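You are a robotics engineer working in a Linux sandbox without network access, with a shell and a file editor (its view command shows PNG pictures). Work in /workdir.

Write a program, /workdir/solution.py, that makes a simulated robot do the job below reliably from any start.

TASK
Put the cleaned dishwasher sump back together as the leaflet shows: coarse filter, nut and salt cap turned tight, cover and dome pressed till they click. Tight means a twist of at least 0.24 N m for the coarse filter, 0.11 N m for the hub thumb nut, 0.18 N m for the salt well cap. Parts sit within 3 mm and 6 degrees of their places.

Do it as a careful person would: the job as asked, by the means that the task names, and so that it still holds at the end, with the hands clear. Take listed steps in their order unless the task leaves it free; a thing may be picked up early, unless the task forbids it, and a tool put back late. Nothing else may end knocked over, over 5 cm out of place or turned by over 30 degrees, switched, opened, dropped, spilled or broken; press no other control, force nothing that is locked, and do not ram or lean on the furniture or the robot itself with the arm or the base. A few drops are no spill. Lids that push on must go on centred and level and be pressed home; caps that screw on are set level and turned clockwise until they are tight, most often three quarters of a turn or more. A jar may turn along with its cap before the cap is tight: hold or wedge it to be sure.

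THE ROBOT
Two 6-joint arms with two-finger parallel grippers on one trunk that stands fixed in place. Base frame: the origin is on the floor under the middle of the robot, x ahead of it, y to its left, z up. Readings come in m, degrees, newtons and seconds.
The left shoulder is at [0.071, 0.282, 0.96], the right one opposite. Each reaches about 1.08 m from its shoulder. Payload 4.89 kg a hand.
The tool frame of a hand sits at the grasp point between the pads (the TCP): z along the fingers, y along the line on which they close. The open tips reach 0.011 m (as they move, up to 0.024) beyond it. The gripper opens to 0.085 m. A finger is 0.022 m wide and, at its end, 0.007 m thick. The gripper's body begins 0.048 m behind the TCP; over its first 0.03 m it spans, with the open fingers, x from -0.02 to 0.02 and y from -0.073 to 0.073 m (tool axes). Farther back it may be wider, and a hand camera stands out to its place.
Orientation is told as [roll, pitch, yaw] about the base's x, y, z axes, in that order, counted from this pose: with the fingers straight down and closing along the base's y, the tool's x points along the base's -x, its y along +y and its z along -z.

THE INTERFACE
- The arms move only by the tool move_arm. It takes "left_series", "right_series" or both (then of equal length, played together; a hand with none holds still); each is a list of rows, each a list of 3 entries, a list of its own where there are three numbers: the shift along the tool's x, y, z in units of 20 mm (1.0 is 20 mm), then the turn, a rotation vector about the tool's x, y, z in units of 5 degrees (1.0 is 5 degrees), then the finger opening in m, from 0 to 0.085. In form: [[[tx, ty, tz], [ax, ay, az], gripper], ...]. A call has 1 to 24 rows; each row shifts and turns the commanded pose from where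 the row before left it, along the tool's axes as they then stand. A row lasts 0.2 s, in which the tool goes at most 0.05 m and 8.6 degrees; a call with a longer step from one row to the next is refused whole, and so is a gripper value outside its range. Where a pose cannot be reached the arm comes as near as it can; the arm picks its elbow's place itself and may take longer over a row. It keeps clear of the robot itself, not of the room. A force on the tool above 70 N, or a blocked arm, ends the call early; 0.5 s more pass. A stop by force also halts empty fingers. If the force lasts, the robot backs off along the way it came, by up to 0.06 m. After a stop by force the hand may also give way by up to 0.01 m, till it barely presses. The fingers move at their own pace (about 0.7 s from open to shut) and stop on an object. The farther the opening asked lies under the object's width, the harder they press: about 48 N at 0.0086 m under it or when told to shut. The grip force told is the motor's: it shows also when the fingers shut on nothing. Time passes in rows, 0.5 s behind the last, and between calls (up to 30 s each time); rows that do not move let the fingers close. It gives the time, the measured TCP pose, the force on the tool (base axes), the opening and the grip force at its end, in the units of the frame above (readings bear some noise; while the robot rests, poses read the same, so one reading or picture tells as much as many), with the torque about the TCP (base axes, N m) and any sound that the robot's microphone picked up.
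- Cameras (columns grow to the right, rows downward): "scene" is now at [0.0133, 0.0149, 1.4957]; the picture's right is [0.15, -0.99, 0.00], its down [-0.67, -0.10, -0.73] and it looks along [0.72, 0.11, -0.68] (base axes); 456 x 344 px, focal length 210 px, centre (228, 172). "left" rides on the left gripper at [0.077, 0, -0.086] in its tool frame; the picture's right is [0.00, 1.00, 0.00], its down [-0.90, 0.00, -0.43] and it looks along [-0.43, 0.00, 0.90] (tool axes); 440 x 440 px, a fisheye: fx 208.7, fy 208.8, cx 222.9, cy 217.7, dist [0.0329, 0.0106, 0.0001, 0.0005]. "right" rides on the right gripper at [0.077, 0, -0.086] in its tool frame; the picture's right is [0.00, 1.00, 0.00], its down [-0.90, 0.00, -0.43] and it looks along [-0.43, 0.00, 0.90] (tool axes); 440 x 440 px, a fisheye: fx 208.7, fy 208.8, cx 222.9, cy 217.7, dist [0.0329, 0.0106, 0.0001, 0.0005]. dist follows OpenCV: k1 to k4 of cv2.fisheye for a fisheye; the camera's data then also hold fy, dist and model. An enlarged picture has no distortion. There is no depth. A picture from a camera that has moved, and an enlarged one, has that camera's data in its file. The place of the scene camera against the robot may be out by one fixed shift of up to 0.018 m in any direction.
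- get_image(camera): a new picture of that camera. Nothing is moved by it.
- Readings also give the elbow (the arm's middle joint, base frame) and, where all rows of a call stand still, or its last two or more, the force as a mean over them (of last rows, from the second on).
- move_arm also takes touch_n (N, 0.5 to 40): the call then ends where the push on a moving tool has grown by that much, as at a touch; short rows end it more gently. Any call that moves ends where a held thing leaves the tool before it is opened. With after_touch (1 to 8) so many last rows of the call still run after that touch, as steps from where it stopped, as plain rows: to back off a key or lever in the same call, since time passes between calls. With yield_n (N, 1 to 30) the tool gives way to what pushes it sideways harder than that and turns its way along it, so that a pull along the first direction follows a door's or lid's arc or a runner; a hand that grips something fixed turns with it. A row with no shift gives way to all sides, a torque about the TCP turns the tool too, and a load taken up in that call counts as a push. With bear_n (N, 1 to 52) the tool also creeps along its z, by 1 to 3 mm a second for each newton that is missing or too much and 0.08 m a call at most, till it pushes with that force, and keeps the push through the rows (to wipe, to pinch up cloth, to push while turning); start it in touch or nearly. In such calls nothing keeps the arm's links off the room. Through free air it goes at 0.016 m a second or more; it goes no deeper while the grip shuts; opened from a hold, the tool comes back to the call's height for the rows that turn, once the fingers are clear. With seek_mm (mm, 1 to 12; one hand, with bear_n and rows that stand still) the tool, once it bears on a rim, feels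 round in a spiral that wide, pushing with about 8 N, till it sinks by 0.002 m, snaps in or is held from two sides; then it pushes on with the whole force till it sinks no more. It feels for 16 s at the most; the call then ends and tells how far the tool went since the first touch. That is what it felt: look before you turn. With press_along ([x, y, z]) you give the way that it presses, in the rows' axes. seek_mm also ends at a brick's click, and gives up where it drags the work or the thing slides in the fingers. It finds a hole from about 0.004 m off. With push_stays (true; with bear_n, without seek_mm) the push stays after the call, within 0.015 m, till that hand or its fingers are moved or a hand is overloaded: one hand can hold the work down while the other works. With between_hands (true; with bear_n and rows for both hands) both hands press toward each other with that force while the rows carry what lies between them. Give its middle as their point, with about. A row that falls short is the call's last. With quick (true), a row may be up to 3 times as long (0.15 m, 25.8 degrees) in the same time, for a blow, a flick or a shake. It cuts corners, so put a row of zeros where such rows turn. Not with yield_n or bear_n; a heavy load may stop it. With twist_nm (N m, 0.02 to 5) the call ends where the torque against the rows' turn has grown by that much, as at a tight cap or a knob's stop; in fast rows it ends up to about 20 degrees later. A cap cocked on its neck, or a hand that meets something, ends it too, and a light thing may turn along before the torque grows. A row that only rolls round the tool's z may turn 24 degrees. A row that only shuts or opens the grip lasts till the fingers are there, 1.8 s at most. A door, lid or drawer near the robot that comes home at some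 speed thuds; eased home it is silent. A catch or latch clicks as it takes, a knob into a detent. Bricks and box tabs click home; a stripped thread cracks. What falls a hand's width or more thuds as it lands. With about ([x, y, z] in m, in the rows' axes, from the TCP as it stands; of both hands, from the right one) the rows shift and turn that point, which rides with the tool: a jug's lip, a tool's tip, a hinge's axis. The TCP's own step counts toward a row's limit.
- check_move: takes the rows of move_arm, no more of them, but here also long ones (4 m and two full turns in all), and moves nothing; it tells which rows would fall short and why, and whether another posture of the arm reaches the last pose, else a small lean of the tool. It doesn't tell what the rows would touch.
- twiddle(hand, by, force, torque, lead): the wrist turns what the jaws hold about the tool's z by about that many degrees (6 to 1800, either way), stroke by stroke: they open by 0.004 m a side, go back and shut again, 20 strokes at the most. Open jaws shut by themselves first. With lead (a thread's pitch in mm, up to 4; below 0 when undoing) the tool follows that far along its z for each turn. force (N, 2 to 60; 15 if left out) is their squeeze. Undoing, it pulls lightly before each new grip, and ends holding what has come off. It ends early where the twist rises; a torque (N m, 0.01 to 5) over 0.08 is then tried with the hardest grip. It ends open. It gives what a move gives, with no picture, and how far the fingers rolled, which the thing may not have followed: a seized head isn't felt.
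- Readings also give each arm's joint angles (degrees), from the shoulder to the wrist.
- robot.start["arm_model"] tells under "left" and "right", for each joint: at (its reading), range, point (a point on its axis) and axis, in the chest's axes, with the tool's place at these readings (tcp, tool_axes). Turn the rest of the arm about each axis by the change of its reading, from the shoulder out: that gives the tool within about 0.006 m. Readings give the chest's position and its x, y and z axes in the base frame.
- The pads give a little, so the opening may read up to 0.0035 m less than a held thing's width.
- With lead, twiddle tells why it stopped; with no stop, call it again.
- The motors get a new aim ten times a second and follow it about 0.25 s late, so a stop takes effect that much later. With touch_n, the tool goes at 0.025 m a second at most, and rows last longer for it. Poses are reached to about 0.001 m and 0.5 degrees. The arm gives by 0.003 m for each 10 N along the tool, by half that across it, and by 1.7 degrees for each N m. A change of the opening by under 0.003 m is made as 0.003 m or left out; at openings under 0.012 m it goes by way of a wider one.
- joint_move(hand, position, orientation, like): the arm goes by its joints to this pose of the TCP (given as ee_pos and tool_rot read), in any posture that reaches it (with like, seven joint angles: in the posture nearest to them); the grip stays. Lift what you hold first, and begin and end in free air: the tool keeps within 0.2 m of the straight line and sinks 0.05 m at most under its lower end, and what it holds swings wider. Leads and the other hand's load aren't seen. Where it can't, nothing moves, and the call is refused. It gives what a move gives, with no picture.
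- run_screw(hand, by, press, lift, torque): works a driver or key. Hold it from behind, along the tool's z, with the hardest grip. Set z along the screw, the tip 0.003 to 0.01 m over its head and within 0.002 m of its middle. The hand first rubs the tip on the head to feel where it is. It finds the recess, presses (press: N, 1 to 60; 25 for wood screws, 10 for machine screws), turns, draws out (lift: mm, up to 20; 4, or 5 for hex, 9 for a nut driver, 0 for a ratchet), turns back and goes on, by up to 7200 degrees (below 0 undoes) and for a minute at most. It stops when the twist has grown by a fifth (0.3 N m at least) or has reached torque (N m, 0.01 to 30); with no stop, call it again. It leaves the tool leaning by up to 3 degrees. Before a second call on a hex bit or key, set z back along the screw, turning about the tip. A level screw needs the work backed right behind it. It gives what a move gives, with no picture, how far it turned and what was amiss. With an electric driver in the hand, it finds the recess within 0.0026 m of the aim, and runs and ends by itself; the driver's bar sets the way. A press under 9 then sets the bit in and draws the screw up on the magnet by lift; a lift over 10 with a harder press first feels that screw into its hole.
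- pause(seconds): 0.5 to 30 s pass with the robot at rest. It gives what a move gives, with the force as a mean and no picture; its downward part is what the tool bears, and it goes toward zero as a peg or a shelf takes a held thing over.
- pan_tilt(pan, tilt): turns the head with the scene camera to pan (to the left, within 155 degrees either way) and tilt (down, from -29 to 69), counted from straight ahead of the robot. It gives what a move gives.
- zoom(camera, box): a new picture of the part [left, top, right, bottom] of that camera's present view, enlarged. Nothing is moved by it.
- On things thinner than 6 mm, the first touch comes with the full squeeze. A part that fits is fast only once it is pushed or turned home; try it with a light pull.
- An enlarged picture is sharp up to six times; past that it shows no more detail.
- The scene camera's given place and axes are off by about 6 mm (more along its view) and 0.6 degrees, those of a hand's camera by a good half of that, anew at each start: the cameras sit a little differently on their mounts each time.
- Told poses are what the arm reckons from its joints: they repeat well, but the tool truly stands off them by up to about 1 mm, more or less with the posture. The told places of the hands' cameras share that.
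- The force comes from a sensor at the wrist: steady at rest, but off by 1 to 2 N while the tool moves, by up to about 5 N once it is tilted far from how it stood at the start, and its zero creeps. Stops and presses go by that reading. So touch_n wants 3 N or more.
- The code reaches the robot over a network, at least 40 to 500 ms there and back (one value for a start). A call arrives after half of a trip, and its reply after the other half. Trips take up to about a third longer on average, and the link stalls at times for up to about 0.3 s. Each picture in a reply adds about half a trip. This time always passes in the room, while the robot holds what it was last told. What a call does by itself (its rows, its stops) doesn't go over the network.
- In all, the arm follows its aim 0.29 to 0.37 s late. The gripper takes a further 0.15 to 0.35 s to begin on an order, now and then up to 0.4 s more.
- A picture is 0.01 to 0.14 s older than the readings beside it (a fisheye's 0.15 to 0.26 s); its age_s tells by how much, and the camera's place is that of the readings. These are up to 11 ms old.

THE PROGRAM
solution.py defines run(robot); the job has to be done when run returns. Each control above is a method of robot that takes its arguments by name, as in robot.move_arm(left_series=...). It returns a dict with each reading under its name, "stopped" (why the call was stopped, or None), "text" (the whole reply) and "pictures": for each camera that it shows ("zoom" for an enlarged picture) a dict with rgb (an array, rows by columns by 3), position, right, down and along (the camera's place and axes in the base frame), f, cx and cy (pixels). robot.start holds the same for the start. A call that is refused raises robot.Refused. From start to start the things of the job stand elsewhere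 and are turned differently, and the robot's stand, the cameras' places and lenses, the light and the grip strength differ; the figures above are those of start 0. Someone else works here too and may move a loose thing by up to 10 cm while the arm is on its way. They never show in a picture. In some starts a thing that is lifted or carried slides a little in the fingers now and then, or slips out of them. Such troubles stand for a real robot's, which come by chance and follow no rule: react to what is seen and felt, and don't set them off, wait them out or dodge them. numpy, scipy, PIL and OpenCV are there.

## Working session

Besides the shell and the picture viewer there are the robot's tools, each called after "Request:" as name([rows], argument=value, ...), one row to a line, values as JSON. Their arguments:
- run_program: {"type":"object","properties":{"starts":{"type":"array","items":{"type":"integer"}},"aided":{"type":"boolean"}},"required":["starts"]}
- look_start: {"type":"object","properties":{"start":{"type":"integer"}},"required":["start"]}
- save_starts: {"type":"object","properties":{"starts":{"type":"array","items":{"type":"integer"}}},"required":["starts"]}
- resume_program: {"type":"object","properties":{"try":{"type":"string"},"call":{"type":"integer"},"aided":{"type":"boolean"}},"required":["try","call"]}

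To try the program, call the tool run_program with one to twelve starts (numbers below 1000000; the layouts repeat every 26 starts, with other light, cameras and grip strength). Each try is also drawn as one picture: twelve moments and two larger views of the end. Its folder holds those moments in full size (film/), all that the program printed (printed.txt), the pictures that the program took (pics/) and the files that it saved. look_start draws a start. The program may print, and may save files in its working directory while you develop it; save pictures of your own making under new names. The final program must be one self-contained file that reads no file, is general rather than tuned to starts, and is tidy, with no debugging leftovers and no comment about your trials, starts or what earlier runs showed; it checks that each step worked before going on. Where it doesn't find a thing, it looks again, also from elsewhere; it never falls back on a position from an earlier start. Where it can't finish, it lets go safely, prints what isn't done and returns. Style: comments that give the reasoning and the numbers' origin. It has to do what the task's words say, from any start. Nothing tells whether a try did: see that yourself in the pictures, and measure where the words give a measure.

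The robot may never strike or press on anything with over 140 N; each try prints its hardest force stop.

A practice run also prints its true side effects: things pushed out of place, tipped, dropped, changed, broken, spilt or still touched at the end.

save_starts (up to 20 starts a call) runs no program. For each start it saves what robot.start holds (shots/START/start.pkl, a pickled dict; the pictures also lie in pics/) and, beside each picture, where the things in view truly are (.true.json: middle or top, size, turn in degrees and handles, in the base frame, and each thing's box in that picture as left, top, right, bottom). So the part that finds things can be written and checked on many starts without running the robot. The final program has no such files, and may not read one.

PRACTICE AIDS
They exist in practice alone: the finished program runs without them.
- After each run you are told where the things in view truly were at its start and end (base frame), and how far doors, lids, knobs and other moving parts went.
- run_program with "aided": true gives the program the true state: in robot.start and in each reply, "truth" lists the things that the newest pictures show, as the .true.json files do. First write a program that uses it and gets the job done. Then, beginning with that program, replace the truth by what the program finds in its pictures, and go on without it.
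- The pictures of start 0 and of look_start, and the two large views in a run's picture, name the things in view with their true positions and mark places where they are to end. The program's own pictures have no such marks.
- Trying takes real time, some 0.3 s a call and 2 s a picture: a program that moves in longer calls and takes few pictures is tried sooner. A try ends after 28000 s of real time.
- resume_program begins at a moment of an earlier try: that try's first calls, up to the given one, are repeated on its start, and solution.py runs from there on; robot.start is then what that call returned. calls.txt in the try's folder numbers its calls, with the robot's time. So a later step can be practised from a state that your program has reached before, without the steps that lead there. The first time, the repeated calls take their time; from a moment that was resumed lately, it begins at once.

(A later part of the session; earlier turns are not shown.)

```bash
cd /workdir; cat src/e_arm.py
```

```text
ROW_SHIFT, ROW_TURN = 0.045, 8.0    # just under what one row may do
ROWS_PER_CALL = 24
GIVE = 0.3 * MM                     # how far the arm gives for each newton along the tool
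TRAVEL_MARGIN = 10 * MM             # the arm lags and cuts corners by about this much at speed
LINK_MARGIN = 12 * MM               # the links feel no touch, and the room is known to some 5 mm
EFFORT = np.array([2.0, 2.0, 1.2, 1.0, 1.0, 1.0])   # time that a degree of each joint costs
# Joint angles by which the left arm gets round under the screen: it folds, turns its elbow
# inward, lays it forward, unfolds, and flips its wrist. The models leave it 5 cm all the way.
ROUND_THE_SCREEN = [(-25, -32, 140, 105, 20, -20), (-97, -39, 140, 85, 20, -20), (-100, -80, 135, 30, 20, -20),
                    (-103, -86, 112, -10, 20, -20), (-150, -80, 50, 0, 20, -20)]
ELBOW_DOWN = (-155, -78, 45, 147, -90, 0)


class Spheres:
    """An obstacle made of spheres: the other arm."""

    def __init__(self, centres, radii):
        self.centres, self.radii = centres, radii

    def distance(self, points, reach):
        low, high = (self.centres - self.radii[:, None]).min(0), (self.centres + self.radii[:, None]).max(0)
        near = np.max(np.maximum(low - points, points - high), -1) < reach
        result = np.full(near.shape, np.inf)
        result[near] = (np.linalg.norm(points[near][:, None] - self.centres, axis=2) - self.radii).min(1)
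        return result


def pose_steps(start, end, step, degrees=ROW_TURN):
    """Poses along the straight way to end, no farther apart than step and degrees."""
    way = offset(start, end)
    count = max(1, math.ceil(max(np.linalg.norm(way[:3]) / step, np.degrees(np.linalg.norm(way[3:])) / degrees)))
    return list(nudged(start, np.outer(np.arange(1, count + 1) / count, way)))


def joint_steps(start, end, step):
    count = max(1, math.ceil(np.max(np.abs(end - start) * EFFORT) / step))
    return start + np.outer(np.arange(1, count + 1) / count, end - start)


def find_path(start, goal, is_free, rounds=400):
    """Joint waypoints from start to goal: straight, else in an arch, else by two random trees."""
    def open_way(a, b):
        return is_free(joint_steps(a, b, 2.0)).all()

    if open_way(start, goal):
        return [goal]
    for up in (2, 4, 7, 11, 16):
        # Shoulder and wrist turning alike lift the tool without tilting it.
        lift = np.array([0, up, 0, up, 0, 0]) * -np.sign(start[1] + start[2] / 2)
        for way in ([start, start + lift, goal + lift, goal], [start, (start + goal) / 2 + lift, goal]):
            if all(open_way(a, b) for a, b in zip(way, way[1:])):
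                return way[1:]
    trees = [[(start, None)], [(goal, None)]]

    def grow(tree, toward):
        nearest = min(tree, key=lambda node: np.linalg.norm((node[0] - toward) * EFFORT))
        steps = joint_steps(nearest[0], toward, 2.0)
        free = int(np.cumprod(is_free(steps)).sum())
        if free:
            tree.append((steps[free - 1], nearest))
        return (tree[-1] if free else nearest), free == len(steps)

    for i in range(rounds):
        spread = RANDOM.choice([8, 20, 20 + 100 * i / rounds]) / EFFORT
        sample = start + RANDOM.random() * (goal - start) + RANDOM.normal(size=6) * spread
        node, _ = grow(trees[i % 2], np.clip(sample, JOINT_LOW + 1, JOINT_HIGH - 1))
        other, joined = grow(trees[1 - i % 2], node[0])
        if joined:
            halves = [[], []]
            for half, link in zip(halves, (node, other)[::1 - 2 * (i % 2)]):
                while link:
                    half.append(link[0])
                    link = link[1]
            way = halves[0][::-1] + halves[1]
            for _ in range(40):
                # Cut corners between random points of the way.
                a, b = sorted(RANDOM.integers(len(way) - 1, size=2))
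                p, q = (way[k] + RANDOM.choice([0, RANDOM.random(), 1]) * (way[k + 1] - way[k]) for k in (a, b))
                if b > a and open_way(p, q):
                    way = way[:a + 1] + [p, q] + way[b + 1:]
            kept = [start]
            while len(way) > 1:
                way = way[next((k for k in range(len(way) - 1, 1, -1) if open_way(way[0], way[k])), 1):]
                kept.append(way[0])
            return kept[1:]
    return None


class Arm:
    """One arm with its hand and camera: readings, straight moves, and travel round obstacles."""

    def __init__(self, robot, side, scene):
        self.robot, self.side, self.scene = robot, side, scene
        self.linkage = Linkage(side)
        self.clicks = 0
        self.held, self.in_hand = None, None    # the part in the fingers, and its pose in the tool frame
        self.bias = np.eye(4)                   # makes this arm's told poses agree with the other's
        self.read(robot.start)
        self.opening = min(self.gap, 0.085)
        self.lens = robot.start["pictures"][side]
        self.camera_in_tool = inverse(self.pose) @ camera_pose(self.lens)
        self.mount = np.eye(4)      # how the camera truly sits against its told place
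        self.cast = np.zeros(2)     # its colour cast
        self.calibrated = False
        self.parked = False

    def read(self, reply):
        def value(name):
            return np.array(reply[f"{self.side}_{name}"], float)

        turned = Rotation.from_euler("xyz", value("tool_rot"), degrees=True).as_matrix()
        self.pose = self.bias @ frame(turned, value("ee_pos")) @ FINGERS_DOWN
        self.joints = np.delete(value("joint angles"), 2)   # the third of the seven is a dummy
        self.posture = self.linkage.posture(self.joints)
        self.force, self.torque = value("contact_force"), value("ft_torque")
        self.gap, self.squeeze = float(value("finger_gap")), float(value("finger_force"))
        heard = " ".join(line for line in reply["text"].splitlines() if line.startswith("heard"))
        self.clicks += "snap" in heard or "click" in heard
        if self.held:
            self.held.pose = self.pose @ self.in_hand

    def ask(self, control, **arguments):
        try:
            return getattr(self.robot, control)(**arguments)
        except self.robot.Refused as refusal:
            raise Trouble(f"{control} was refused: {refusal}") from refusal

    # ---- moving

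    def follow(self, poses, rest=0, **options):
        """Goes through the poses, a row each. Returns why it was stopped, or None."""
        self.parked &= len(poses) == 0
        poses = list(poses) + [None] * rest
        for first in range(0, len(poses), ROWS_PER_CALL):
            rows, last = [], self.pose
            for pose in poses[first:first + ROWS_PER_CALL]:
                step = np.zeros(6) if pose is None else offset(np.eye(4), inverse(last) @ pose)
                parts = math.ceil(max(np.linalg.norm(step[:3]) / 0.049, np.degrees(np.linalg.norm(step[3:])) / 8.5, 1))
                step, last = step / parts, last if pose is None else pose
                rows.append([(step[:3] / 0.02).tolist(), (np.degrees(step[3:]) / 5).tolist(), self.opening])
            reply = self.ask("move_arm", **{f"{self.side}_series": rows}, **options)
            self.read(reply)
            if reply["stopped"]:
                return reply["stopped"]
        return None

    def rest(self, rows=2, **options):
        return self.follow([], rest=rows, **options)

    def set_opening(self, opening):
        """The fingers need up to 0.75 s to begin and 0.7 s for their whole way."""
        self.opening = float(np.clip(opening, 0, 0.085))
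        self.rest(5)

    def move(self, *targets, step=0.02):
        poses = []
        for target in targets:
            poses += pose_steps(poses[-1] if poses else self.pose, target, step, 5.0)
        return self.follow(poses, rest=1)

    def settle(self, target):
        """Takes out what is left after a move, less the half millimetre by which the arm overshoots."""
        miss = target[:3, 3] - self.pose[:3, 3]
        if np.linalg.norm(miss) > 0.8 * MM:
            self.move(self.sparing(shift(*-0.5 * MM * unit(miss)) @ target), step=0.008)

    def sparing(self, target):
        """The wrist has 0.7 degrees of backlash, so chasing a smaller miss only turns it the other way."""
        close = np.degrees(np.linalg.norm(offset(self.pose, target)[3:])) < 0.8
        return frame(self.pose[:3, :3], target[:3, 3]) if close else target

    def feel(self, target, newtons=5.0, step=0.005):
        """Goes straight toward the target till it touches something. Returns how far short it stayed.

        The arm misses its aim by the same amount as long as it keeps its direction,
        so each further call in that direction takes out the miss of the one before.
        """
        start = self.pose
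        self.follow(pose_steps(start, self.sparing(target), step), touch_n=newtons)
        return float((target[:3, 3] - self.pose[:3, 3]) @ unit(target[:3, 3] - start[:3, 3]))

    def pressing(self, newtons):
        """Options for move_arm that push straight down, however the tool leans."""
        return {"bear_n": newtons, "press_along": (-self.pose[2, :3]).tolist()}

    def above(self, tool, height):
        """The tool raised. An arm that reaches back over its shoulder is nearly straight, so it rises in an arc."""
        outward = unit((tool[..., :3, 3] - self.linkage.shoulder) * [1, 1, 0])
        return frame(position=height * (UP - 0.13 * self.posture[0] * outward)) @ tool

    def unload(self, weight):
        """Backs off till it barely presses; else the hand would spring down when the fingers open."""
        for _ in range(2):
            push = self.force[2] - weight
            if push > 3:
                self.move(raised(self.pose, GIVE * (push - 1.5)))

    def as_obstacle(self):
        centres, radii = self.linkage.spheres(self.joints)
        hand = apply(self.pose, np.array([[0, 0, -0.02], [0.02, 0, -0.09], [0, 0, -0.17]]))
        return Spheres(np.r_[centres, hand], np.r_[radii, 0.08, 0.09, 0.05] + 0.03)

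    def clearance(self, joints, hand, things, reach=0.01):
        """The least gap between the things and the hand's spheres or the arm's links, for each set of joints."""
        result = np.full(len(joints), reach)
        links, thickness = self.linkage.spheres(joints)
        bodies = [(apply(self.linkage.tool(joints), hand[:, :3]), hand[:, 3], things),
                  (links, thickness + LINK_MARGIN,
                   self.scene.room + [self.scene.clutter] + [t for t in things if isinstance(t, Spheres)])]
        for centres, radii, obstacles in bodies:
            low, high = centres.min((0, 1)), centres.max((0, 1))
            for thing in obstacles:
                if isinstance(thing, Thing):
                    away = np.maximum(np.maximum(low - thing.centre(), thing.centre() - high), 0)
                    if np.linalg.norm(away) > thing.shape.radius + radii.max() + reach:
                        continue
                result = np.minimum(result, (thing.distance(centres, radii + reach) - radii).min(1))
        return result

    def travel_room(self, joints):
        """Clearance beyond the margin that travel at speed needs, with whatever the hand holds."""
        hand = hand_spheres(min(self.gap, self.opening), abs(self.gap - self.opening) / 2)
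        hand = hand[(hand[:, 3] > MM) | (np.arange(len(hand)) % 3 == 0)]
        if self.held:
            points = apply(self.in_hand, self.held.shape.edges[::4, 0])
            # The far ends of a long part swing wider.
            hand = np.r_[hand, np.c_[points, 0.08 * np.hypot(points[:, 0], points[:, 1])]]
        return self.clearance(joints, hand + [0, 0, 0, TRAVEL_MARGIN], self.scene.in_way_of_travel(self))

    def way_out(self, joints):
        """From a tight spot: small joint steps, each the one that gains most room."""
        moves = np.array(list(itertools.product((0, 1, -1), repeat=5)))
        moves = np.c_[unit(moves), np.zeros(len(moves))] * 2 / EFFORT
        way = [joints]
        while len(way) < 40 and self.travel_room(way[-1][None])[0] < 0:
            best = np.argmax(self.travel_room(way[-1] + moves) - 0.05 * MM * np.count_nonzero(moves, 1))
            if best == 0:
                break
            way.append(way[-1] + moves[best])
        return way

    def plan(self, goal, rounds=400):
        """Joint waypoints from here to the goal, or None."""
        first, last = self.way_out(self.joints), self.way_out(goal)
        allowed = min(0, *self.travel_room(np.array([first[-1], last[-1]])))

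        def is_free(joints):
            # The tool must not swing up, and no row may ask for a straight wrist.
            steady = (self.linkage.tool(joints)[:, 2, 2] < -0.2) & (np.abs(np.abs(joints[:, 4]) - 90) < 70)
            return steady & (self.travel_room(joints) >= allowed)

        way = find_path(first[-1], last[-1], is_free, rounds) if allowed > -TRAVEL_MARGIN / 2 else None
        return way and first[1:] + way + last[-2::-1]

    def travel(self, target, make_way=True):
        """Goes to a pose in free air along a planned way."""
        if make_way:
            self.scene.make_way_for(self)
        goal, reachable = self.linkage.solve(target, self.posture)
        way = self.plan(goal) if reachable else None
        if way is None:
            raise Trouble(f"no free way for the {self.side} arm")
        poses = [self.pose]
        for a, b in zip([self.joints] + way, way):
            fine = self.linkage.tool(joint_steps(a, b, 0.4))
            for pose, ahead in zip(fine, fine[1:]):
                turned = np.degrees(np.arccos(np.clip((np.sum(poses[-1][:3, :3] * ahead[:3, :3]) - 1) / 2, -1, 1)))
                if np.linalg.norm(ahead[:3, 3] - poses[-1][:3, 3]) > ROW_SHIFT or turned > ROW_TURN:
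                    poses.append(pose)
            poses += [fine[-1]] * (1 + (len(fine) > 10))    # a still row keeps the corner from being cut
        # The arm needs a second to come to rest, and a picture is up to 0.26 s older than its told place.
        stopped = self.follow(poses[1:], rest=3)
        miss = offset(self.pose, target)
        if stopped or np.linalg.norm(miss[:3]) > 8 * MM or np.degrees(np.linalg.norm(miss[3:])) > 4:
            raise Trouble(f"the {self.side} arm did not get through ({stopped or 'fell short'})")

    def swing(self, goal):
        """Goes to these joint angles by its joints; straight rows cannot pass from one posture to another."""
        hand = hand_spheres(self.gap)
        hand = hand[hand[:, 3] > 9 * MM]

        def is_free(joints):
            links, thickness = self.linkage.spheres(joints)
            # The first 17 spheres are the upper arm and the forearm, the last two the wrist.
            ends = np.concatenate([apply(self.linkage.tool(joints), hand[:, :3]), links[:, -2:]], 1)
            apart = np.linalg.norm(ends[:, :, None] - links[:, None, :17], axis=3) - thickness[:17]
            own = (apart.min(2) - np.r_[hand[:, 3], thickness[-2:]]).min(1)
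            trunk = (self.scene.trunk.distance(links[:, 3:], 0.1) - thickness[3:]).min(1)
            return (np.minimum(own, trunk) > 2 * TRAVEL_MARGIN) & (self.travel_room(joints) >= 0.8 * TRAVEL_MARGIN)

        self.scene.make_way_for(self)
        way = find_path(self.joints, np.array(goal, float), is_free)
        if way is None:
            raise Trouble(f"the {self.side} arm has no room to swing round")
        for joints in np.concatenate([joint_steps(a, b, 24) for a, b in zip([self.joints] + way, way)]):
            *_, wrist, tool = self.linkage.frames(joints)
            # With a straight wrist, or the wrist over the shoulder, a pose does not tell the joint angles.
            if abs(joints[4]) < 12 or np.linalg.norm(wrist[:2, 3] - self.linkage.shoulder[:2]) < WRIST_SIDE + 5 * MM:
                continue
            tool = tool @ FINGERS_DOWN
            reply = self.ask("joint_move", hand=self.side, position=tool[:3, 3].tolist(), like=np.insert(joints, 2, 0).tolist(),
                             orientation=Rotation.from_matrix(tool[:3, :3]).as_euler("xyz", degrees=True).tolist())
            self.read(reply)
            self.parked = False
            if reply["stopped"] or np.abs(self.joints - joints)[:3].max() > 5:
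                raise Trouble(f"the {self.side} arm does not swing round")

    def turn_elbow_down(self):
        """Where the screen bars the elbow from coming forward upright, the arm can still reach out under it."""
        if self.posture != (True, True):
            for goal in ROUND_THE_SCREEN * (not self.posture[0]) + [ELBOW_DOWN]:
                self.swing(goal)

    # ---- looking

    def zoom(self, point, half, rest=0):
        """An enlarged picture that reaches `half` metres to each side of the point."""
        self.rest(rest)
        lens = self.lens
        local = apply(inverse(self.pose @ self.camera_in_tool @ self.mount), point[None])[0]
        # The window in the plain picture; enlarging more than six times shows no more detail.
        reach = max(math.atan2(half, np.linalg.norm(local)), math.radians(10))
        low, high = (np.tan(np.clip(np.arctan2(local[:2], local[2]) + side * reach, -0.95, 0.95)) for side in (-1, 1))
        corners = np.array([[low, [low[0], high[1]]], [[high[0], low[1]], high]])
        # Its corners in the fisheye picture.
        angle = np.arctan(np.linalg.norm(corners, axis=2, keepdims=True))
        bent = angle * (1 + sum(k * angle ** (2 * i + 2) for i, k in enumerate(lens["dist"])))
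        uv = np.clip([lens["cx"], lens["cy"]] + lens["f"] * bent * unit(corners), 0, lens["rgb"].shape[1::-1])
        box = uv[0, :, 0].max(), uv[:, 0, 1].max(), uv[1, :, 0].min(), uv[:, 1, 1].min()
        return View(self.ask("zoom", camera=self.side, box=[round(v) for v in box])["pictures"]["zoom"], self)

    def stations(self, point, half, distance, slant, unlike=(), ignore=()):
        """Tool poses from which the camera has a free view of the point, the handiest first, with their costs.

        They favour that distance and slant from straight above, and differ from the views in `unlike`.
        """
        azimuth, lean, factor, roll = (a.ravel() for a in np.meshgrid(
            np.arange(0, 360, 30) + RANDOM.uniform(0, 30), (4, 14, 24, 34, 44, 54), (1, 1.2, 1.5, 1.9),
            np.arange(0, 360, 20) + RANDOM.uniform(0, 20)))
        # The fingertips show from 6 degrees under the picture's middle, so the point is kept above it.
        above = np.clip(np.degrees(np.arctan2(half, distance * factor)) - 3, 4, 24)
        cameras = shift(*point) @ turn("z", azimuth) @ turn("y", lean) @ shift(z=distance * factor) \
            @ FINGERS_DOWN @ turn("z", roll) @ turn("x", -above)
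        tools = cameras @ inverse(self.camera_in_tool)
        joints, ok = self.linkage.solve(tools, self.posture)
        cost = np.max(np.abs(joints - self.joints) * EFFORT, 1) / 90 + ((lean - slant) / 15) ** 2 + 2 * (factor - 1)
        for view in unlike:
            apart = angle_between(cameras[:, :3, 3] - point, view.camera[:3, 3] - point)
            cost += 5 * np.exp(-(apart / 28) ** 2)
            if not self.calibrated:
                # Only different rolls tell a shifted camera from a shifted pan.
                cost += 4 * np.exp(-(angle_between(cameras[:, :3, 0], view.camera[:3, 0]) / 45) ** 2)
        order = np.flatnonzero(ok & (tools[:, 2, 2] < -0.55))
        order = order[np.argsort(cost[order])]
        probes = point + np.r_[[[0, 0, 0]], ring_of_points(min(0.4 * half / MM, 25), 0, 4)]
        blockers = [thing for thing in self.scene.solid_things() if thing not in ignore]
        for batch in np.array_split(order, len(order) // 40 + 1):
            for i in batch[self.travel_room(joints[batch]) >= 0] if len(batch) else ():
                eye = cameras[i, :3, 3]
                ray = point + np.outer(np.linspace(0, 1, 8), eye - point)
                if not hidden(probes, eye, blockers).any() \
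                        and self.scene.other(self).as_obstacle().distance(ray, 0.05).min() > 0:
                    yield tools[i], cost[i]

    def look(self, point, half, distance, slant, unlike=(), ignore=()):
        self.scene.make_way_for(self)
        for tool, _ in itertools.islice(self.stations(point, half, distance, slant, unlike, ignore), 3):
            with suppress(Trouble):
                self.travel(tool)
                return self.zoom(point, half)
        raise Trouble(f"the {self.side} camera gets no free view")
```

```bash
cd /workdir; cat src/f_scene.py
```

```text
# --------------------------------------------------------------------- scene

FOUND = 0.5     # fit quality from which a thing counts as seen; wrong matches stay well under it
SURE = 0.65     # no part fits a look-alike as well as this
FINE_STEP = 4 * MM
LOOSE = uncertainty(4, 4, 12, 12)
LEVEL = uncertainty(4, 0.3, 0.2, 8)
RESTING = uncertainty(4, 0.5, 3, 8)


def merit(part, seen):
    """Parts mostly stand or lie flat; a leaning pose has more freedom to match by chance."""
    usual = tilt(seen.pose) < 1.5 or (part.tall and abs(tilt(seen.pose) - part.lying) < 4)
    return seen.quality - 0.07 * (not usual)


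class Scene:
    """What is known of the room, the pan and the parts, and the looking that keeps it up to date."""

    def __init__(self, robot):
        self.board, self.holder, self.screen = make_board(), make_holder(), make_screen()
        self.pan, self.parts = make_pan(), make_parts()
        self.room, self.screen_known = [], False
        self.arms = [Arm(robot, side, self) for side in ("right", "left")]
        # Travel stays over the tallest loose part (70 mm), wherever one may have been put meanwhile.
        self.clutter = Thing("clutter", Shape().box(-1000, 1000, -2000, 2000, -700, 72), shift(1.5, 0, BOARD_TOP))
        self.trunk = make_trunk()

    def other(self, arm):
        return self.arms[arm is self.arms[0]]

    def solid_things(self, without=None):
        return [thing for thing in (self.pan, self.holder, *self.parts) if thing.pose is not None and thing is not without]

    def in_way_of_hand(self, without=None):
        return self.room + [self.trunk] + [self.board] * (self.board.pose is not None) + self.solid_things(without)

    def in_way_of_travel(self, arm):
        return self.in_way_of_hand(arm.held) + [self.clutter, self.other(arm).as_obstacle()]

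    def make_way_for(self, arm):
        if self.screen_known:
            self.park(self.other(arm))

    def park(self, arm):
        """Takes an arm out to its own side, where it hides nothing and touches nothing."""
        if arm.parked:
            return
        sign = arm.linkage.sign
        if arm.posture[0]:
            # With its elbow down it raises its forearm instead.
            spots = [arm.linkage.tool(np.array([aside, lift, bend, lift + bend + 180 * arm.posture[1], *arm.joints[4:]]))
                     for bend in (75, 60, 45) for aside in (-164, -155, -145) for lift in (-78, -86)]
        else:
            spots = [shift(x, sign * y, z) @ turn("y", lean) @ FINGERS_DOWN for y in (0.62, 0.52, 0.42)
                     for lean in (0, 25, -25) for z in (1.02, 1.1, 0.95) for x in (0.6, 0.7, 0.8, 0.9, 0.5)] * arm.calibrated
        spots = np.reshape(spots + [arm.pose], (-1, 4, 4))
        joints, ok = arm.linkage.solve(spots, arm.posture)
        for i in np.flatnonzero((ok & (arm.travel_room(joints) > 5 * MM))[:-1])[:3]:
            with suppress(Trouble):
                arm.travel(spots[i], make_way=False)
                break
        arm.parked = True

    def over_pan(self, point):
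        return bool(np.all(np.abs(apply(inverse(self.pan.pose), point[None])[0, :2]) < -self.pan.shape.low[:2]))

    def support(self, points):
        """Height of whatever lies under the points: table, board, or the pan and what sits in it."""
        own = apply(inverse(self.board.pose), points)
        on_board = np.all((own[:, :2] > self.board.shape.low[:2]) & (own[:, :2] < self.board.shape.high[:2]), 1)
        top = self.board.pose[2, 3]
        height = np.where(on_board, top, top + self.board.shape.low[2])
        levels = top + np.arange(1, 135, 2) * MM
        near = np.flatnonzero(np.linalg.norm(points[:, :2] - self.pan.pose[:2, 3], axis=1) < 0.19)
        column = np.stack(np.broadcast_arrays(points[near, :1], points[near, 1:2], levels), -1)
        for thing in [self.pan] + [part for part in self.parts if part.seated]:
            inside = thing.distance(column, 0.0) < 0
            height[near] = np.maximum(height[near], (inside * (levels + MM)).max(1, initial=0))
        return height

    def resting(self, part, spots, attitudes):
        """The part in each attitude, with its middle over each spot and its lowest edge on the support."""
        centred = attitudes @ shift(*-part.shape.middle)
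        outline = np.r_[part.shape.edges[:, 0], [[0, 0, 0]]]
        centred = raised(centred, -apply(centred, outline)[..., 2].min(1))
        return combine(shift(spots[:, 0], spots[:, 1], self.support(spots)), centred)

    def attitudes(self, part, step, odd=False):
        """The ways a part may lie, in turns that move its ends by about step. Odd ones are rarer."""
        yaws = turn("z", np.linspace(0, 360, max(8, round(5 * part.shape.radius / step)), endpoint=False))
        if not part.round:
            flat = yaws[:len(yaws) // len(part.spins) + 1]
            return combine(flat, turn("y", np.array([-6, 6]))) if odd else flat
        ways = [np.eye(4)[None]] * (not odd) + [combine(yaws, turn("y", part.lying))] * (part.tall != odd)
        if odd:
            ways += [combine(yaws[::2], turn("y", 27))] + [turn("y", np.array([180]))] * (not part.reversible)
        return np.concatenate(ways)

    # ---- board, pan and cameras

    def set_board(self, pose):
        self.board.pose = pose
        self.room = make_room(pose) + [self.screen] * (self.screen.pose is not None)
        self.clutter.pose = pose @ shift(0.7)

    def set_pan(self, pose):
        for part in self.parts:
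            if part.seated:
                part.pose = pose @ inverse(self.pan.pose) @ part.pose
        self.pan.pose = pose

    def find_pan(self):
        """From high up with the right hand, whose elbow has nothing in its way. Returns the pictures."""
        arm = self.arms[0]
        for x, y, z, yaw in ((0.64, -0.1, 1.14, 0), (0.7, -0.22, 1.1, 25), (0.55, -0.15, 1.2, -20)):
            arm.travel(shift(x, y, z) @ turn("z", yaw) @ FINGERS_DOWN)
            views = [arm.zoom(np.array([0.82, side, TABLE_TOP]), 0.36) for side in (-0.2, 0.22)]
            seen = self.search_pan(shift(0.85, 0.03, BOARD_TOP), views, 0.2, 0.35)
            if seen.quality > 0.6 * FOUND:
                self.pan.pose = shift(*seen.pose[:2, 3], BOARD_TOP) @ turn("z", heading(seen.pose))
                self.set_board(shift(*self.pan.pose[:3, 3]))    # will do till the board has been measured
                return views
        raise Trouble("the pan is not to be seen")

    def find_board(self, views):
        """The pan stands near the board's middle, and the robot faces the board's long side."""
        for view in views:
            view.forget()
        poses = combine(self.board.pose, grid(0.09, 0.15, 0.01), turn("z", np.arange(-12, 13, 1.5)))
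        guesses = search(self.board, poses, views, 0.01, keep=5, lean=0, lift=0)
        seen = best_fit(self.board, guesses, views, uncertainty(10, 0.1, 0.01, 2), widths=(5, 4, 3, 2, 1.5, 1.5),
                        others=[self.pan])
        if seen.quality < 0.6 * FOUND:
            raise Trouble("the board is not to be seen")
        self.set_board(shift(*seen.pose[:2, 3], self.pan.pose[2, 3]) @ turn("z", heading(seen.pose)))

    def find_screen(self):
        """The left elbow may start within millimetres of the screen, so the right hand measures it first."""
        arm, views = self.arms[0], []
        self.screen.pose = self.board.pose @ SCREEN_NEAR
        self.set_board(self.board.pose)
        corner = apply(self.screen.pose, np.array([[0.05, 0, 0.05]]))[0]
        # From over the left arm, and rolled so that the fingers are not in the way.
        for x, z in ((0.33, 1.48), (0.53, 1.46), (0.68, 1.36)):
            with suppress(Trouble):
                arm.travel(shift(x, 0, z) @ turn("z", 95) @ turn("y", -66) @ turn("z", 65) @ FINGERS_DOWN)
                views.append(arm.zoom(corner, 0.18))
        guesses = search(self.screen, combine(grid(0.05, 0.06, 0.006), self.screen.pose), views, 0.006, lean=0, lift=0)
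        guesses = [frame(self.screen.pose[:3, :3], guess[:3, 3]) for guess in guesses]
        seen = best_fit(self.screen, guesses, views, uncertainty(10, 0.1, 0.05, 0.05), widths=(4, 3, 2, 2, 1.5, 1.5, 1, 1))
        # One view alone does not tell how far off it is.
        if len(views) < 2 or seen.quality < FOUND:
            raise Trouble("the screen beside the left arm is not to be seen")
        self.screen.pose, self.screen_known = seen.pose, True

    def comes_forward(self, arm):
        """Whether the arm gets over the pan with its elbow up. Where the robot stands close to the screen, it does not."""
        goal, _ = arm.linkage.solve(shift(*self.pan.pose[:2, 3] - [0.1, 0], 1.0) @ FINGERS_DOWN, (False, False))
        self.make_way_for(arm)
        return arm.posture == (False, False) and (arm.joints[1] > 0 or arm.plan(goal, rounds=100) is not None)

    def search_pan(self, around, views, half_x, half_y):
        poses = combine(shift(*around[:3, 3]), grid(half_x, half_y, 0.016), turn("z", np.arange(0, 360, 6)))
        # The pan's outline is nearly the same when turned half round, so both ways are tried in detail.
        found = search(self.pan, poses, views, 0.014, keep=3, lean=0.2, lift=0.4)
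        found += search(self.pan, combine(found[0], turn("z", 180), grid(0.01, 0.01, 0.005)), views, 0.008,
                        keep=1, lean=0.2, lift=0.4) if found else []
        return best_fit(self.pan, found, views, uncertainty(10, 6, 1, 3), others=[p for p in self.parts if p.seated])

    def calibrate(self, arm, count):
        """Finds how the camera sits on its hand, from pictures of the pan taken at different rolls and slants.

        The told place is off by up to a centimetre in the picture; the parts have 1 to 2 mm of play.
        """
        views, sightings, start = [], [], self.pan.pose
        for i in range(2 * count):
            distance, slant = ((0.3, 12), (0.2, 32), (0.3, 35))[i % 3]
            point = apply(self.pan.pose, np.array([[0.07 * (-1) ** i, -0.02, 0.06]]))[0]
            views.append(arm.look(point, 0.4 * distance, distance, slant, unlike=views, ignore=[self.pan]))
            guesses = search(self.pan, combine(self.pan.pose, grid(0.02, 0.02, 0.004)), views[-1:], 0.006,
                             keep=1, lean=0.4)
            seen = best_fit(self.pan, guesses, views[-1:], uncertainty(5, 5, 1, 1))
            if seen.quality > FOUND:
                seen = fit(self.pan, seen.pose, views[-1:], uncertainty(10, 10, 2, 2), widths=(0.6, 0.5, 0.4, 0.4))
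                sightings.append((views[-1], inverse(views[-1].camera) @ seen.pose, seen.information))
                self.adjust(arm, sightings, start)
            if len(sightings) == count:
                break
        if len(sightings) < 2:
            raise Trouble(f"the {arm.side} camera does not make out the pan")
        chroma = []
        for view, _, _ in sightings:
            row, column, ok = view.lookup(view.project(apply(self.pan.pose, self.pan.core)))
            chroma += list((view.image[row, column][:, [0, 2]] - view.image[row, column][:, 1:2])[ok])
        # The pan's deck is a slightly blue grey.
        arm.cast, arm.calibrated = np.median(chroma, 0) - [-0.01, 0.02], True
        if self.other(arm).calibrated:
            # Each arm's told poses are off by a millimetre or so, but much the same all over the board.
            arm.bias, self.pan.pose = start @ inverse(self.pan.pose), start
            arm.rest(1)
        return views

    def adjust(self, arm, sightings, start):
        """Least squares for the pan's pose and the camera's mount, from the pan as each picture showed it."""
        for _ in range(3):
            # The mount is off by some 4 mm and 0.4 degrees; the pan stands level.
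            normal, pull = np.zeros((12, 12)), np.zeros(12)
            normal[:6, :6] = uncertainty(2, 1.5, 0.01, 0.2) if self.other(arm).calibrated else uncertainty(30, 5, 0.01, 10)
            normal[6:, 6:] = uncertainty(5, 5, 0.5, 0.5)
            pull[:6] = normal[:6, :6] @ offset(self.pan.pose, start)
            pull[6:] = normal[6:, 6:] @ offset(arm.mount, np.eye(4))
            for view, relative, information in sightings:
                seen = view.camera @ relative
                slopes = np.c_[np.eye(6), -np.stack([offset(seen, view.told @ nudged(arm.mount, 1e-5 * axis) @ relative)
                                                     for axis in np.eye(6)], 1) / 1e-5]
                # The told tool poses are themselves off by some 0.3 mm, differently in each posture.
                weight = np.linalg.inv(np.linalg.inv(information + np.eye(6))
                                       + np.linalg.inv(uncertainty(0.3, 0.3, 0.05, 0.05)))
                normal += slopes.T @ weight @ slopes
                pull += slopes.T @ weight @ offset(self.pan.pose, seen)
            step = np.linalg.solve(normal, pull)
            self.pan.pose, arm.mount = nudged(self.pan.pose, step[:6]), nudged(arm.mount, step[6:])

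    def measure_pan(self, shape, views):
        """Climbs to the best fit nearby: edges run as little as 2.5 mm apart, so a fit may rest on the wrong one."""
        def fit_from(pose):
            # What sits in the pan goes along with it, so that the same edges stay hidden.
            seated = [Thing("", part.shape, pose @ inverse(self.pan.pose) @ part.pose) for part in self.parts if part.seated]
            return fit(Thing("", shape), pose, views, uncertainty(3, 0.5, 0.01, 0.5), others=seated + self.solid_things(self.pan))

        best = Fit(self.pan.pose, 0.0, None)
        for _ in range(4):
            before = best
            best = max(map(fit_from, combine(before.pose, grid(0.0025, 0.0025, 0.0025))), key=lambda f: f.quality)
            if np.linalg.norm(offset(before.pose, best.pose)[:3]) < 1.5 * MM:
                break
        return Fit(shift(*best.pose[:2, 3], self.pan.pose[2, 3]) @ turn("z", heading(best.pose)), best.quality, None)

    def locate_pan(self):
        """Makes sure of the pan's place from wide pictures, which are good to about a millimetre."""
        views = []
        for attempt in range(5):
            half, distance = (0.16, 0.3) if attempt < 2 else (0.26, 0.4)
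            views.append(self.look(self.pan.centre(), half, distance, 18, views, self.solid_things()))
            if attempt >= 2:
                found = self.search_pan(self.pan.pose, views[2:], 0.13, 0.13)
                if found.quality > 0.8 * FOUND:
                    self.set_pan(shift(*found.pose[:2, 3], self.pan.pose[2, 3]) @ turn("z", heading(found.pose)))
            seen = self.measure_pan(self.pan.shape, views)
            # One picture is enough to confirm the place, but not to change it.
            moved = np.ptp(apply(np.array([seen.pose, self.pan.pose]), self.pan.core), axis=0).max() > 2 * MM
            if seen.quality > 0.85 * FOUND and (attempt or not moved):
                if moved or attempt >= 2:
                    self.set_pan(seen.pose)
                return
        raise Trouble("the pan is not to be seen")

    def locate_seat(self, part, arm):
        """Screwing drags the pan by a millimetre or two, so each seat is measured anew by the arm that fills it."""
        fittings = make_pan(rim=0, spacing=2).shape
        for _ in range(2):
            before, mouth = self.pan.pose, raised(self.pan.pose @ part.seat, part.entry)[:3, 3]
            seen = self.measure_pan(fittings, self.close_views(mouth, 0.06, 0.2, self.solid_things(), arm))
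            if seen.quality > FOUND:
                return self.set_pan(seen.pose)
            self.locate_pan()
            if self.pan.pose is before:
                return None     # the seat is hidden by what sits in it already

    # ---- parts

    def look(self, point, half, distance, slant, unlike=(), ignore=(), arm=None):
        """A view by the given arm, or by the one that is handier."""
        def cost(candidate):
            best = next(candidate.stations(point, half, distance, slant, unlike, ignore), (None, np.inf))[1]
            return best + 1.5 * candidate.parked + 3 * np.linalg.norm(point - candidate.linkage.shoulder)

        arms = [arm] if arm else sorted((a for a in self.arms if a.calibrated), key=cost)
        for candidate in arms:
            try:
                return candidate.look(point, half, distance, slant, unlike, ignore)
            except Trouble:
                if candidate is arms[-1]:
                    raise

    def close_views(self, point, half, distance, ignore, arm=None):
        """Two pictures of one camera from different sides."""
        first = self.look(point, half, distance, 24, (), ignore, arm)
        return [first, self.look(point, half, distance, 24, [first], ignore, first.arm)]

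    def survey(self, slant=8, size=1.0):
        """Six overlapping pictures that cover the board and a hand's width of the table round it, or size times that."""
        tiles = np.array([(-0.1, 0.32), (0.11, 0.32), (-0.13, 0), (0.13, 0), (0.11, -0.32), (-0.1, -0.32)])
        views = []
        for point in apply(self.board.pose, np.c_[tiles * [1, size], np.full(6, 0.02)]):
            with suppress(Trouble):
                views.append(self.look(point, 0.19 * size, 0.35 * size, slant, ignore=self.solid_things()))
        return views

    def candidates(self, part, views, around, half_x, half_y, step, odd=False, on_pan=False):
        """Fits of the part at the likeliest places in that rectangle, clear of what is known to be elsewhere."""
        spots = combine(around, grid(half_x, half_y, step))[:, :3, 3]
        spots = spots[apply(inverse(self.board.pose), spots)[:, 0] > self.room[0].shape.low[0]]    # on the table
        others = self.solid_things(part)
        probes = np.c_[spots[:, :2], self.support(spots) + 4 * MM]
        if not on_pan:
            probes[:, 2] = self.board.pose[2, 3] + 4 * MM
        for thing in others:
            free = thing.distance(probes, 0.01) > (8 * MM if thing in self.parts and not thing.seated else MM)
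            spots, probes = spots[free], probes[free]
        if len(spots) == 0:
            return []
        poses = self.resting(part, spots, self.attitudes(part, step, odd))
        freedom = 1.0 if odd else 0.3
        guesses = search(part, poses, views, step, 3 if part.colour in HUES else 6, freedom, freedom, others)
        fits = [self.settled(part, fit(part, pose, views, LOOSE, others=others), views) for pose in guesses]
        fits, places = [f for f in fits if self.plausible(part, f.pose)], []
        # A wide grid finds the place, but may miss the way the part lies there.
        for place in part.centre(np.reshape(guesses, (-1, 4, 4))) if step > FINE_STEP else ():
            if all(f.quality < SURE for f in fits) and all(np.linalg.norm(place - old) > 0.02 for old in places):
                places.append(place)
                fits += self.candidates(part, views, shift(*place), 0.016, 0.016, FINE_STEP, odd, on_pan)
        return fits

    def end_for_end(self, part, pose, views):
        """A lying tube looks much the same the other way round, so that way is fitted too."""
        if not 45 < tilt(pose) < 135:
            return []
        centre, others = part.centre(pose), self.solid_things(part)
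        turned = combine(shift(*centre), grid(0.012, 0.012, 0.004), turn("z", np.arange(168, 193, 6)), shift(*-centre) @ pose)
        return [fit(part, guess, views, LOOSE, others=others) for guess in search(part, turned, views, FINE_STEP, keep=1)]

    def plausible(self, part, pose):
        """No part reaches into the board or another thing, nor lies within or round another loose part."""
        away = part.centre(pose) - part.centre(self.pan.pose @ part.seat)
        if np.linalg.norm(away[:2]) < 6 * MM:
            # Much of a seated part is hidden, so that a wrong fit, sunk into the seat, can come close to the true one.
            return away[2] > -3 * MM
        others, outline = self.solid_things(part), apply(pose, part.shape.edges[:, 0])
        for other in others:
            if other in self.parts and not self.over_pan(other.centre()):
                middle = apply(inverse(other.pose), np.r_[part.centre(pose)[:2], other.centre()[2]][None])[0]
                if np.all((middle > other.shape.low - 3 * MM) & (middle < other.shape.high + 3 * MM)):
                    return False
        return overlap(part, pose[None], others)[0] < 4 * MM \
            and min(thing.distance(outline, 0.0).min() for thing in [self.board] + self.room) > -3 * MM

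    def settled(self, part, free, views):
        """One picture tells little of depth, so a part near its support is fitted again as resting on it.

        One that seems nearly level on the board, on the table or in its seat is exactly so.
        """
        pose, seat, tries = free.pose, self.pan.pose @ part.seat, []
        if part.reversible and tilt(pose) > 90:
            pose = pose @ shift(z=part.shape.high[2]) @ turn("x", 180)
        centre = part.centre(pose)
        if tilt(pose) < 12:
            floor = seat[2, 3] if np.linalg.norm(centre - part.centre(seat)) < 6 * MM else self.support(centre[None])[0]
            level = shift(*centre) @ turn("z", heading(pose)) @ shift(*-part.shape.middle)
            tries.append((level, level[2, 3] - floor, LEVEL))
        if not self.over_pan(centre):
            outline = apply(pose, part.shape.edges[:, 0])
            tries.append((pose, np.min(outline[:, 2] - self.support(outline)), RESTING))
        ray = np.linalg.inv(free.information + LOOSE)[2, :3]    # the way in which it is least sure
        for guess, gap, prior in tries:
            if abs(gap) < 10 * MM:
                guesses = shift(*-gap * ray / ray[2]) @ guess @ turn("z", np.zeros(1) if part.round else np.arange(-2, 3))
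                seen = best_fit(part, guesses, views, prior, others=self.solid_things(part))
                if seen.quality > free.quality - 0.04:
                    return seen
        return Fit(pose, free.quality, free.information)

    def find_parts(self):
        """First sight of all parts."""
        views = self.survey()
        board = fit(self.board, shift(*self.board.pose[:2, 3], self.pan.pose[2, 3]) @ turn("z", heading(self.board.pose)),
                    views, uncertainty(10, 0.1, 0.01, 2), widths=(5, 4, 3, 2, 1.5, 1, 1), others=[self.pan])
        self.set_board(board.pose)
        self.assign(views, 0.23, 0.49)
        guesses = search(self.holder, combine(self.board.pose, grid(0.19, 0.38, 0.004)), views, 0.004, lean=0, lift=0,
                         others=self.solid_things())
        holder = best_fit(self.holder, guesses, views, LEVEL, others=self.solid_things())
        self.holder.pose = holder.pose if holder.quality > 0.8 * FOUND else None

    def assign(self, views, half_x, half_y, on_pan=False):
        """Finds the parts whose places are unknown. The best fits go first, so that look-alikes are left their own."""
        def take(found, least):
            for part, seen in sorted(found, key=lambda pair: -merit(*pair)):
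                if part.pose is None and merit(part, seen) > least and self.plausible(part, seen.pose):
                    part.pose = seen.pose

        found = []
        for odd in (False, True):
            for part in sorted(self.parts, key=lambda p: (p.colour not in HUES, -p.shape.radius)):
                if part.pose is None:
                    fits = self.candidates(part, views, self.board.pose, half_x, half_y, self.step_for(part), odd, on_pan)
                    found += [(part, seen) for seen in fits]
                    take(found, SURE)
        take(found, 0.9 * FOUND)

    @staticmethod
    def step_for(part):
        """A search grid of a fifth of the part's size loses none of them."""
        return float(np.clip(part.shape.radius / 5, FINE_STEP, 9 * MM))

    def inspect(self, part):
        """Two close pictures from different sides. Says whether the part is where it was thought to be."""
        centre = part.centre()
        ignore = [part] + ([self.pan] + [p for p in self.parts if p.seated]) * self.over_pan(centre)
        views = self.close_views(centre, part.shape.radius + 0.02, max(0.2, 2.4 * part.shape.radius), ignore)
        others = self.solid_things(part)
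        guesses = search(part, combine(grid(0.006, 0.006, 0.003), part.pose), views, FINE_STEP, keep=1)
        found = [self.settled(part, fit(part, pose, views, LOOSE, others=others), views) for pose in guesses + [part.pose]]
        found += self.end_for_end(part, max(found, key=lambda f: f.quality).pose, views)
        for odd in (False, True):
            if max(f.quality for f in found) < 0.75:
                found += self.candidates(part, views, shift(*centre), 0.02, 0.02, FINE_STEP, odd, on_pan=True)
        seat, found = part.centre(self.pan.pose @ part.seat), [f for f in found if self.plausible(part, f.pose)]
        best = max(found, key=lambda f: merit(part, f) + 0.06 * (np.linalg.norm(part.centre(f.pose) - centre) < 3 * MM),
                   default=Fit(None, 0.0, None))
        in_seat = best.quality > 0 and np.linalg.norm(part.centre(best.pose) - seat) < 8 * MM
        seen = best.quality > FOUND * (0.9 if in_seat else 1.1)
        if seen:
            part.pose = best.pose
        return seen

    def locate(self, part):
        """Makes sure of a part's pose: where it was last seen, then round there, then everywhere."""
        if part.pose is not None and self.inspect(part):
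            return
        part.lose()
        last = part.last_seen
        for attempt in range(0 if last is not None else 1, 4):
            if attempt == 0:
                views, area = [], (shift(*last), 0.13, 0.13)
                for _ in range(3):
                    with suppress(Trouble):
                        views.append(self.look(last, 0.16, 0.32, 15, unlike=views, ignore=self.solid_things()))
            else:
                slant, size = ((15, 1.0), (30, 1.0), (15, 1.35))[attempt - 1]
                views, area = self.survey(slant, size), (self.board.pose, 0.3 * size, 0.52 * size)
            self.drop_missing(views)
            if attempt == 2:
                # A look-alike may have been given its place.
                for other in self.parts:
                    if not other.seated:
                        other.lose()
                self.assign(views, *area[1:], on_pan=True)
                part.lose()
            for odd in (False, True):
                found = self.candidates(part, views, *area, self.step_for(part), odd, on_pan=True)
                for guess in sorted(found, key=lambda f: -f.quality)[:2]:
                    if guess.quality > 0.8 * FOUND:
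                        part.pose = guess.pose
                        with suppress(Trouble):
                            if self.inspect(part):
                                return
                        part.pose = None
        raise Trouble(f"the {part.name} is not to be found")

    def drop_missing(self, views):
        """Forgets loose parts that the pictures ought to show and don't, so that their places are searched too."""
        for part in self.parts:
            if part.pose is not None and not part.seated:
                showing = [v for v in views if v.lookup(v.project(apply(part.pose, part.core)))[2].all()
                           and not hidden(part.centre()[None], v.camera[:3, 3], self.solid_things(part))[0]]
                if showing and fit(part, part.pose, showing, LOOSE, others=self.solid_things(part)).quality < 0.6 * FOUND:
                    part.lose()
```

```bash
cd /workdir; cat src/g_grasps.py
```

```text
# -------------------------------------------------------------------- grasps

PLAY = 5 * MM       # each open finger stays this far from the part
SQUEEZE = 4 * MM    # an opening this far under a part's width presses with about 19 N
# Far things can only be reached with a leaning tool, and lying ones are taken from the side.
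PITCHES = [0, 180] + [sign * pitch for pitch in (8, 16, 24, 32, 42, 52, 65, 83, 100, 115, 130, 150) for sign in (1, -1)]
BITES = (3.2, 4.2, 5.2, 6.5, 8, 10)   # mm that the fingertips reach past the near end of the held face
GOOD_ENOUGH = 6.0   # the cost of a carry up to which no regrasp is looked for


@dataclass
class Grasp:
    tool: np.ndarray    # the tool's pose in the part's frame
    width: float
    cost: float
    play: float = PLAY


def grasps_of(part, pitches=PITCHES):
    """All ways to hold a part in which only the pads touch it. Long contacts and upright tools cost least."""
    grasps = []
    for rank, grip in enumerate(part.grips):
        width, band = grip.width * MM, grip.z1 - grip.z0
        tip, hand = tip_reach(width), hand_spheres(width + 2 * MM, PLAY - MM)
        contact = np.linspace((*grip.at, grip.z0), (*grip.at, grip.z1), 40) * MM
        for spin, pitch, bite in itertools.product(grip.spins, pitches, BITES):
            angle = math.radians(pitch)
            near = grip.z0 + band * (0.5 + np.clip(math.cos(angle), -0.5, 0.5))
            # A leaning pad holds with its lower corner, so that this corner need not reach deep.
            tool = shift(*np.array([*grip.at, near]) * MM) @ turn("z", spin) @ FINGERS_DOWN @ turn("y", pitch) \
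                @ shift(4 * MM * math.sin(2 * angle), 0, bite * MM - tip)
            x, _, z = apply(inverse(tool), contact).T
            length = band * np.mean((np.abs(x) < 9.5 * MM) & (z < tip))
            if length > 2.2 and np.min(part.shape.distance(apply(tool, hand[:, :3])) - hand[:, 3]) > -0.5 * MM:
                lean = min(abs(pitch), 45) / (12 if part.soft else 30)
                # The fingers ride up over a shallow edge, the more so on rubber.
                shallow = ((9 if part.soft else 4.5) / bite) ** 2
                grasps.append(Grasp(tool, width, 6 / length + shallow + lean ** 2 + rank))
    return grasps


def pushes_on(part):
    """Poses for pressing a part home: shut fingers on a lid's middle, or a finger on each side of the seal."""
    width, top = 2 * 25.4 * MM * part.soft, part.shape.high[2]
    return [Grasp(shift(z=top) @ FINGERS_DOWN @ turn("y", pitch) @ shift(9 * MM * np.sign(pitch), 0, -tip_reach(width)),
                  width, (pitch / 12) ** 2, play=0) for pitch in PITCHES if abs(pitch) < 35]


class Site:
    """A place for a part, with what it costs each arm to come down onto it by each grasp and at each spin."""

    def __init__(self, scene, part, pose, grasps, low=0.0, entry=0.0, arm=None):
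        self.pose, self.grasps, self.low, self.entry = pose, grasps, low, entry
        bottom = apply(pose, part.shape.edges[:, 0])[:, 2].min()
        clutter = scene.clutter.pose[2, 3] + scene.clutter.shape.high[2]
        self.top = max(clutter + TRAVEL_MARGIN + 2 * MM - bottom, entry + 15 * MM, low + 25 * MM)
        self.tools = pose @ part.spins @ np.array([grasp.tool for grasp in grasps])[:, None]
        self.things = scene.in_way_of_hand(part)
        arms = [arm] if arm else [arm for arm in scene.arms if arm.calibrated]
        # An arm with its elbow down cannot draw back far.
        self.things += [other.as_obstacle() for other in scene.arms if other.posture[0] and other not in arms]
        self.costs = {arm: self.rate(arm, self.tools, grasps) for arm in arms}

    def rate(self, arm, tools, grasps):
        """Infinite where the arm does not reach or the hand would touch something, and higher near those limits."""
        levels = [level for level in self.low + np.array([0, 8, 20, 45]) * MM if level < self.top] + [self.top]
        joints, reachable = arm.linkage.solve(np.array([arm.above(tools, level) for level in levels]), arm.posture)
        spare = np.minimum(joints - JOINT_LOW, JOINT_HIGH - joints).min((0, -1))
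        cost = 1.5 * ramp(spare, 15, 0) + np.abs(joints[0, ..., 5]) / 400 + 2 * (1 + tools[..., 2, 2])
        cost[~reachable.all(0) | (tools[..., 2, 2] > -0.25)] = np.inf
        room = np.full(cost.shape, np.inf)
        for width, play in {(grasp.width, grasp.play) for grasp in grasps}:
            alike = np.array([grasp.width == width for grasp in grasps])[:, None]
            for level in joints:
                alive = alike & np.isfinite(cost) & (room > 0.3 * MM)
                if alive.any():
                    room[alive] = np.minimum(room[alive], arm.clearance(level[alive], hand_spheres(width, play),
                                                                        self.things, reach=5 * MM))
        return np.where(room > 0.3 * MM, cost + 1.5 * ramp(room, 4 * MM, 0) ** 2, np.inf)

    def best_tool(self, arm, index):
        return self.tools[index, np.argmin(self.costs[arm][index])]


@dataclass
class Carry:
    cost: float
    arm: Arm
    index: int      # of the grasp
    start: Site
    end: Site


def best_carry(start, end):
    """The cheapest arm and grasp that work at both sites."""
    carries = []
    for arm in start.costs:
        costs = start.costs[arm].min(1) + end.costs[arm].min(1) + [grasp.cost for grasp in start.grasps]
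        carries.append(Carry(costs.min() + 0.2 * arm.parked, arm, int(costs.argmin()), start, end))
    return min(carries, key=lambda carry: carry.cost)


def free_poses(scene, part):
    """Poses in which the part can be set down on the board, and the room round each."""
    yaws = turn("z", heading(scene.board.pose) + np.arange(0, 360 / (1 if part.round else len(part.spins)), 15))
    ways = [np.eye(4)[None] if part.round else yaws]
    if part.round and tilt(part.pose) > 45:
        ways.append(combine(yaws, turn("y", part.lying)))
    spots, others = combine(scene.board.pose, grid(0.165, 0.36, 0.015))[:, :3, 3], scene.solid_things(part)
    spots = spots[np.min([thing.distance(spots + 4 * MM * UP, 0.02) for thing in others], 0) > 0.015]
    # Its outline, and the same drawn in toward its middle, so that nothing small is overlooked under it.
    outline = part.shape.edges[::len(part.shape.edges) // 40 + 1, 0] - part.shape.middle
    points = part.shape.middle + np.r_[0.35 * outline[::2], 0.7 * outline, outline]
    poses = np.concatenate([scene.resting(part, spots, attitudes) for attitudes in ways])
    base = apply(inverse(scene.board.pose) @ poses, points[:-len(outline)])[..., :2]
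    poses = poses[np.all(np.abs(base) < scene.board.shape.high[:2], (1, 2))]
    room = np.min([thing.distance(apply(poses, points), 0.04).min(1, initial=0.04) for thing in others], 0)
    return poses[room > 8 * MM], room[room > 8 * MM]


def stops_for(scene, part):
    """Well spread free poses, those near the robot and with room for the fingers first. Round parts may roll when lying."""
    poses, room = free_poses(scene, part)
    centres, lying = part.centre(poses), tilt(poses) > 45
    cost = centres[:, 0] + 0.3 * np.linalg.norm(centres - part.centre(), axis=1) - 3 * room
    probes = apply(poses, part.shape.middle + np.array([[0, 0, 0], [0.1, 0, 0], [0, 0, 0.1]]))
    for group, count in ((~lying, 10 if part.round else 40), (lying, 40)):
        for _ in range(count):
            if np.isfinite(cost[group]).any():
                i = np.where(group, cost, np.inf).argmin()
                cost[group & (np.linalg.norm(probes - probes[i], axis=2).max(1) < 0.075)] = np.inf
                yield poses[i]


def plan_carry(scene, part, grasps):
    """The next carry on the part's way: to its seat if one grasp will do, else to a stop from which one will."""
    start = Site(scene, part, part.pose, grasps)
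    seat = Site(scene, part, scene.pan.pose @ part.seat, grasps, part.short, part.entry)
    first = best_carry(start, seat)
    total, reached, leading_on = first.cost, [], []
    regrasp = 3.0   # the cost of setting a part down and looking at it again
    for pose in stops_for(scene, part):
        if total < GOOD_ENOUGH + len(reached):
            break
        stop = Site(scene, part, pose, grasps)
        there, onward = best_carry(start, stop), best_carry(stop, seat)
        ways = [(there.cost + onward.cost + regrasp, there)]
        if not np.isfinite(total):
            ways += [(a.cost + best_carry(a.end, stop).cost + onward.cost + 2 * regrasp, a) for a in reached]
            ways += [(there.cost + best_carry(stop, b.start).cost + b.cost + 2 * regrasp, there) for b in leading_on]
        total, first = min(ways + [(total, first)], key=lambda way: way[0])
        reached += [there] * bool(np.isfinite(there.cost))
        leading_on += [onward] * bool(np.isfinite(onward.cost))
    if not np.isfinite(total):
        raise Trouble(f"no grasp brings the {part.name} to its seat")
    return first


def plan_fetch(scene, part, arm):
    """A carry by which the arm with its elbow down brings a part well within the other's reach.

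    That arm is nearly straight when its hand is low, so the tool's lean alone sets how far out it reaches.
    """
    grasps = grasps_of(part, np.arange(-180, 180, 1.5))
    usable = np.isfinite(Site(scene, part, part.pose, grasps, arm=arm).costs[arm].min(1))
    grasps, carries = list(itertools.compress(grasps, usable)), []
    poses, room = free_poses(scene, part)
    away, before = (np.linalg.norm((part.centre(pose) - scene.other(arm).linkage.shoulder)[..., :2], axis=-1)
                    for pose in (poses, part.pose))
    # The other arm reaches 1.07 m at the most, and 0.9 m with its fingers straight down.
    costs = 5 * ramp(away, 0.9, 1.05) + tilt(poses) / 45 - 50 * room
    order = np.argsort(costs + RANDOM.normal(size=len(costs)))
    start = grasps and Site(scene, part, part.pose, grasps, arm=arm)
    for i in order[away[order] < min(before - 0.03, 1.05)][:1500] if grasps else ():
        carry = best_carry(start, Site(scene, part, poses[i], grasps, arm=arm))
        carry.cost += costs[i]
        carries += [carry] * bool(np.isfinite(carry.cost))
        if len(carries) == 20:
            break
    if not carries:
        raise Trouble(f"neither arm reaches the {part.name}")
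    return min(carries, key=lambda carry: carry.cost)
```

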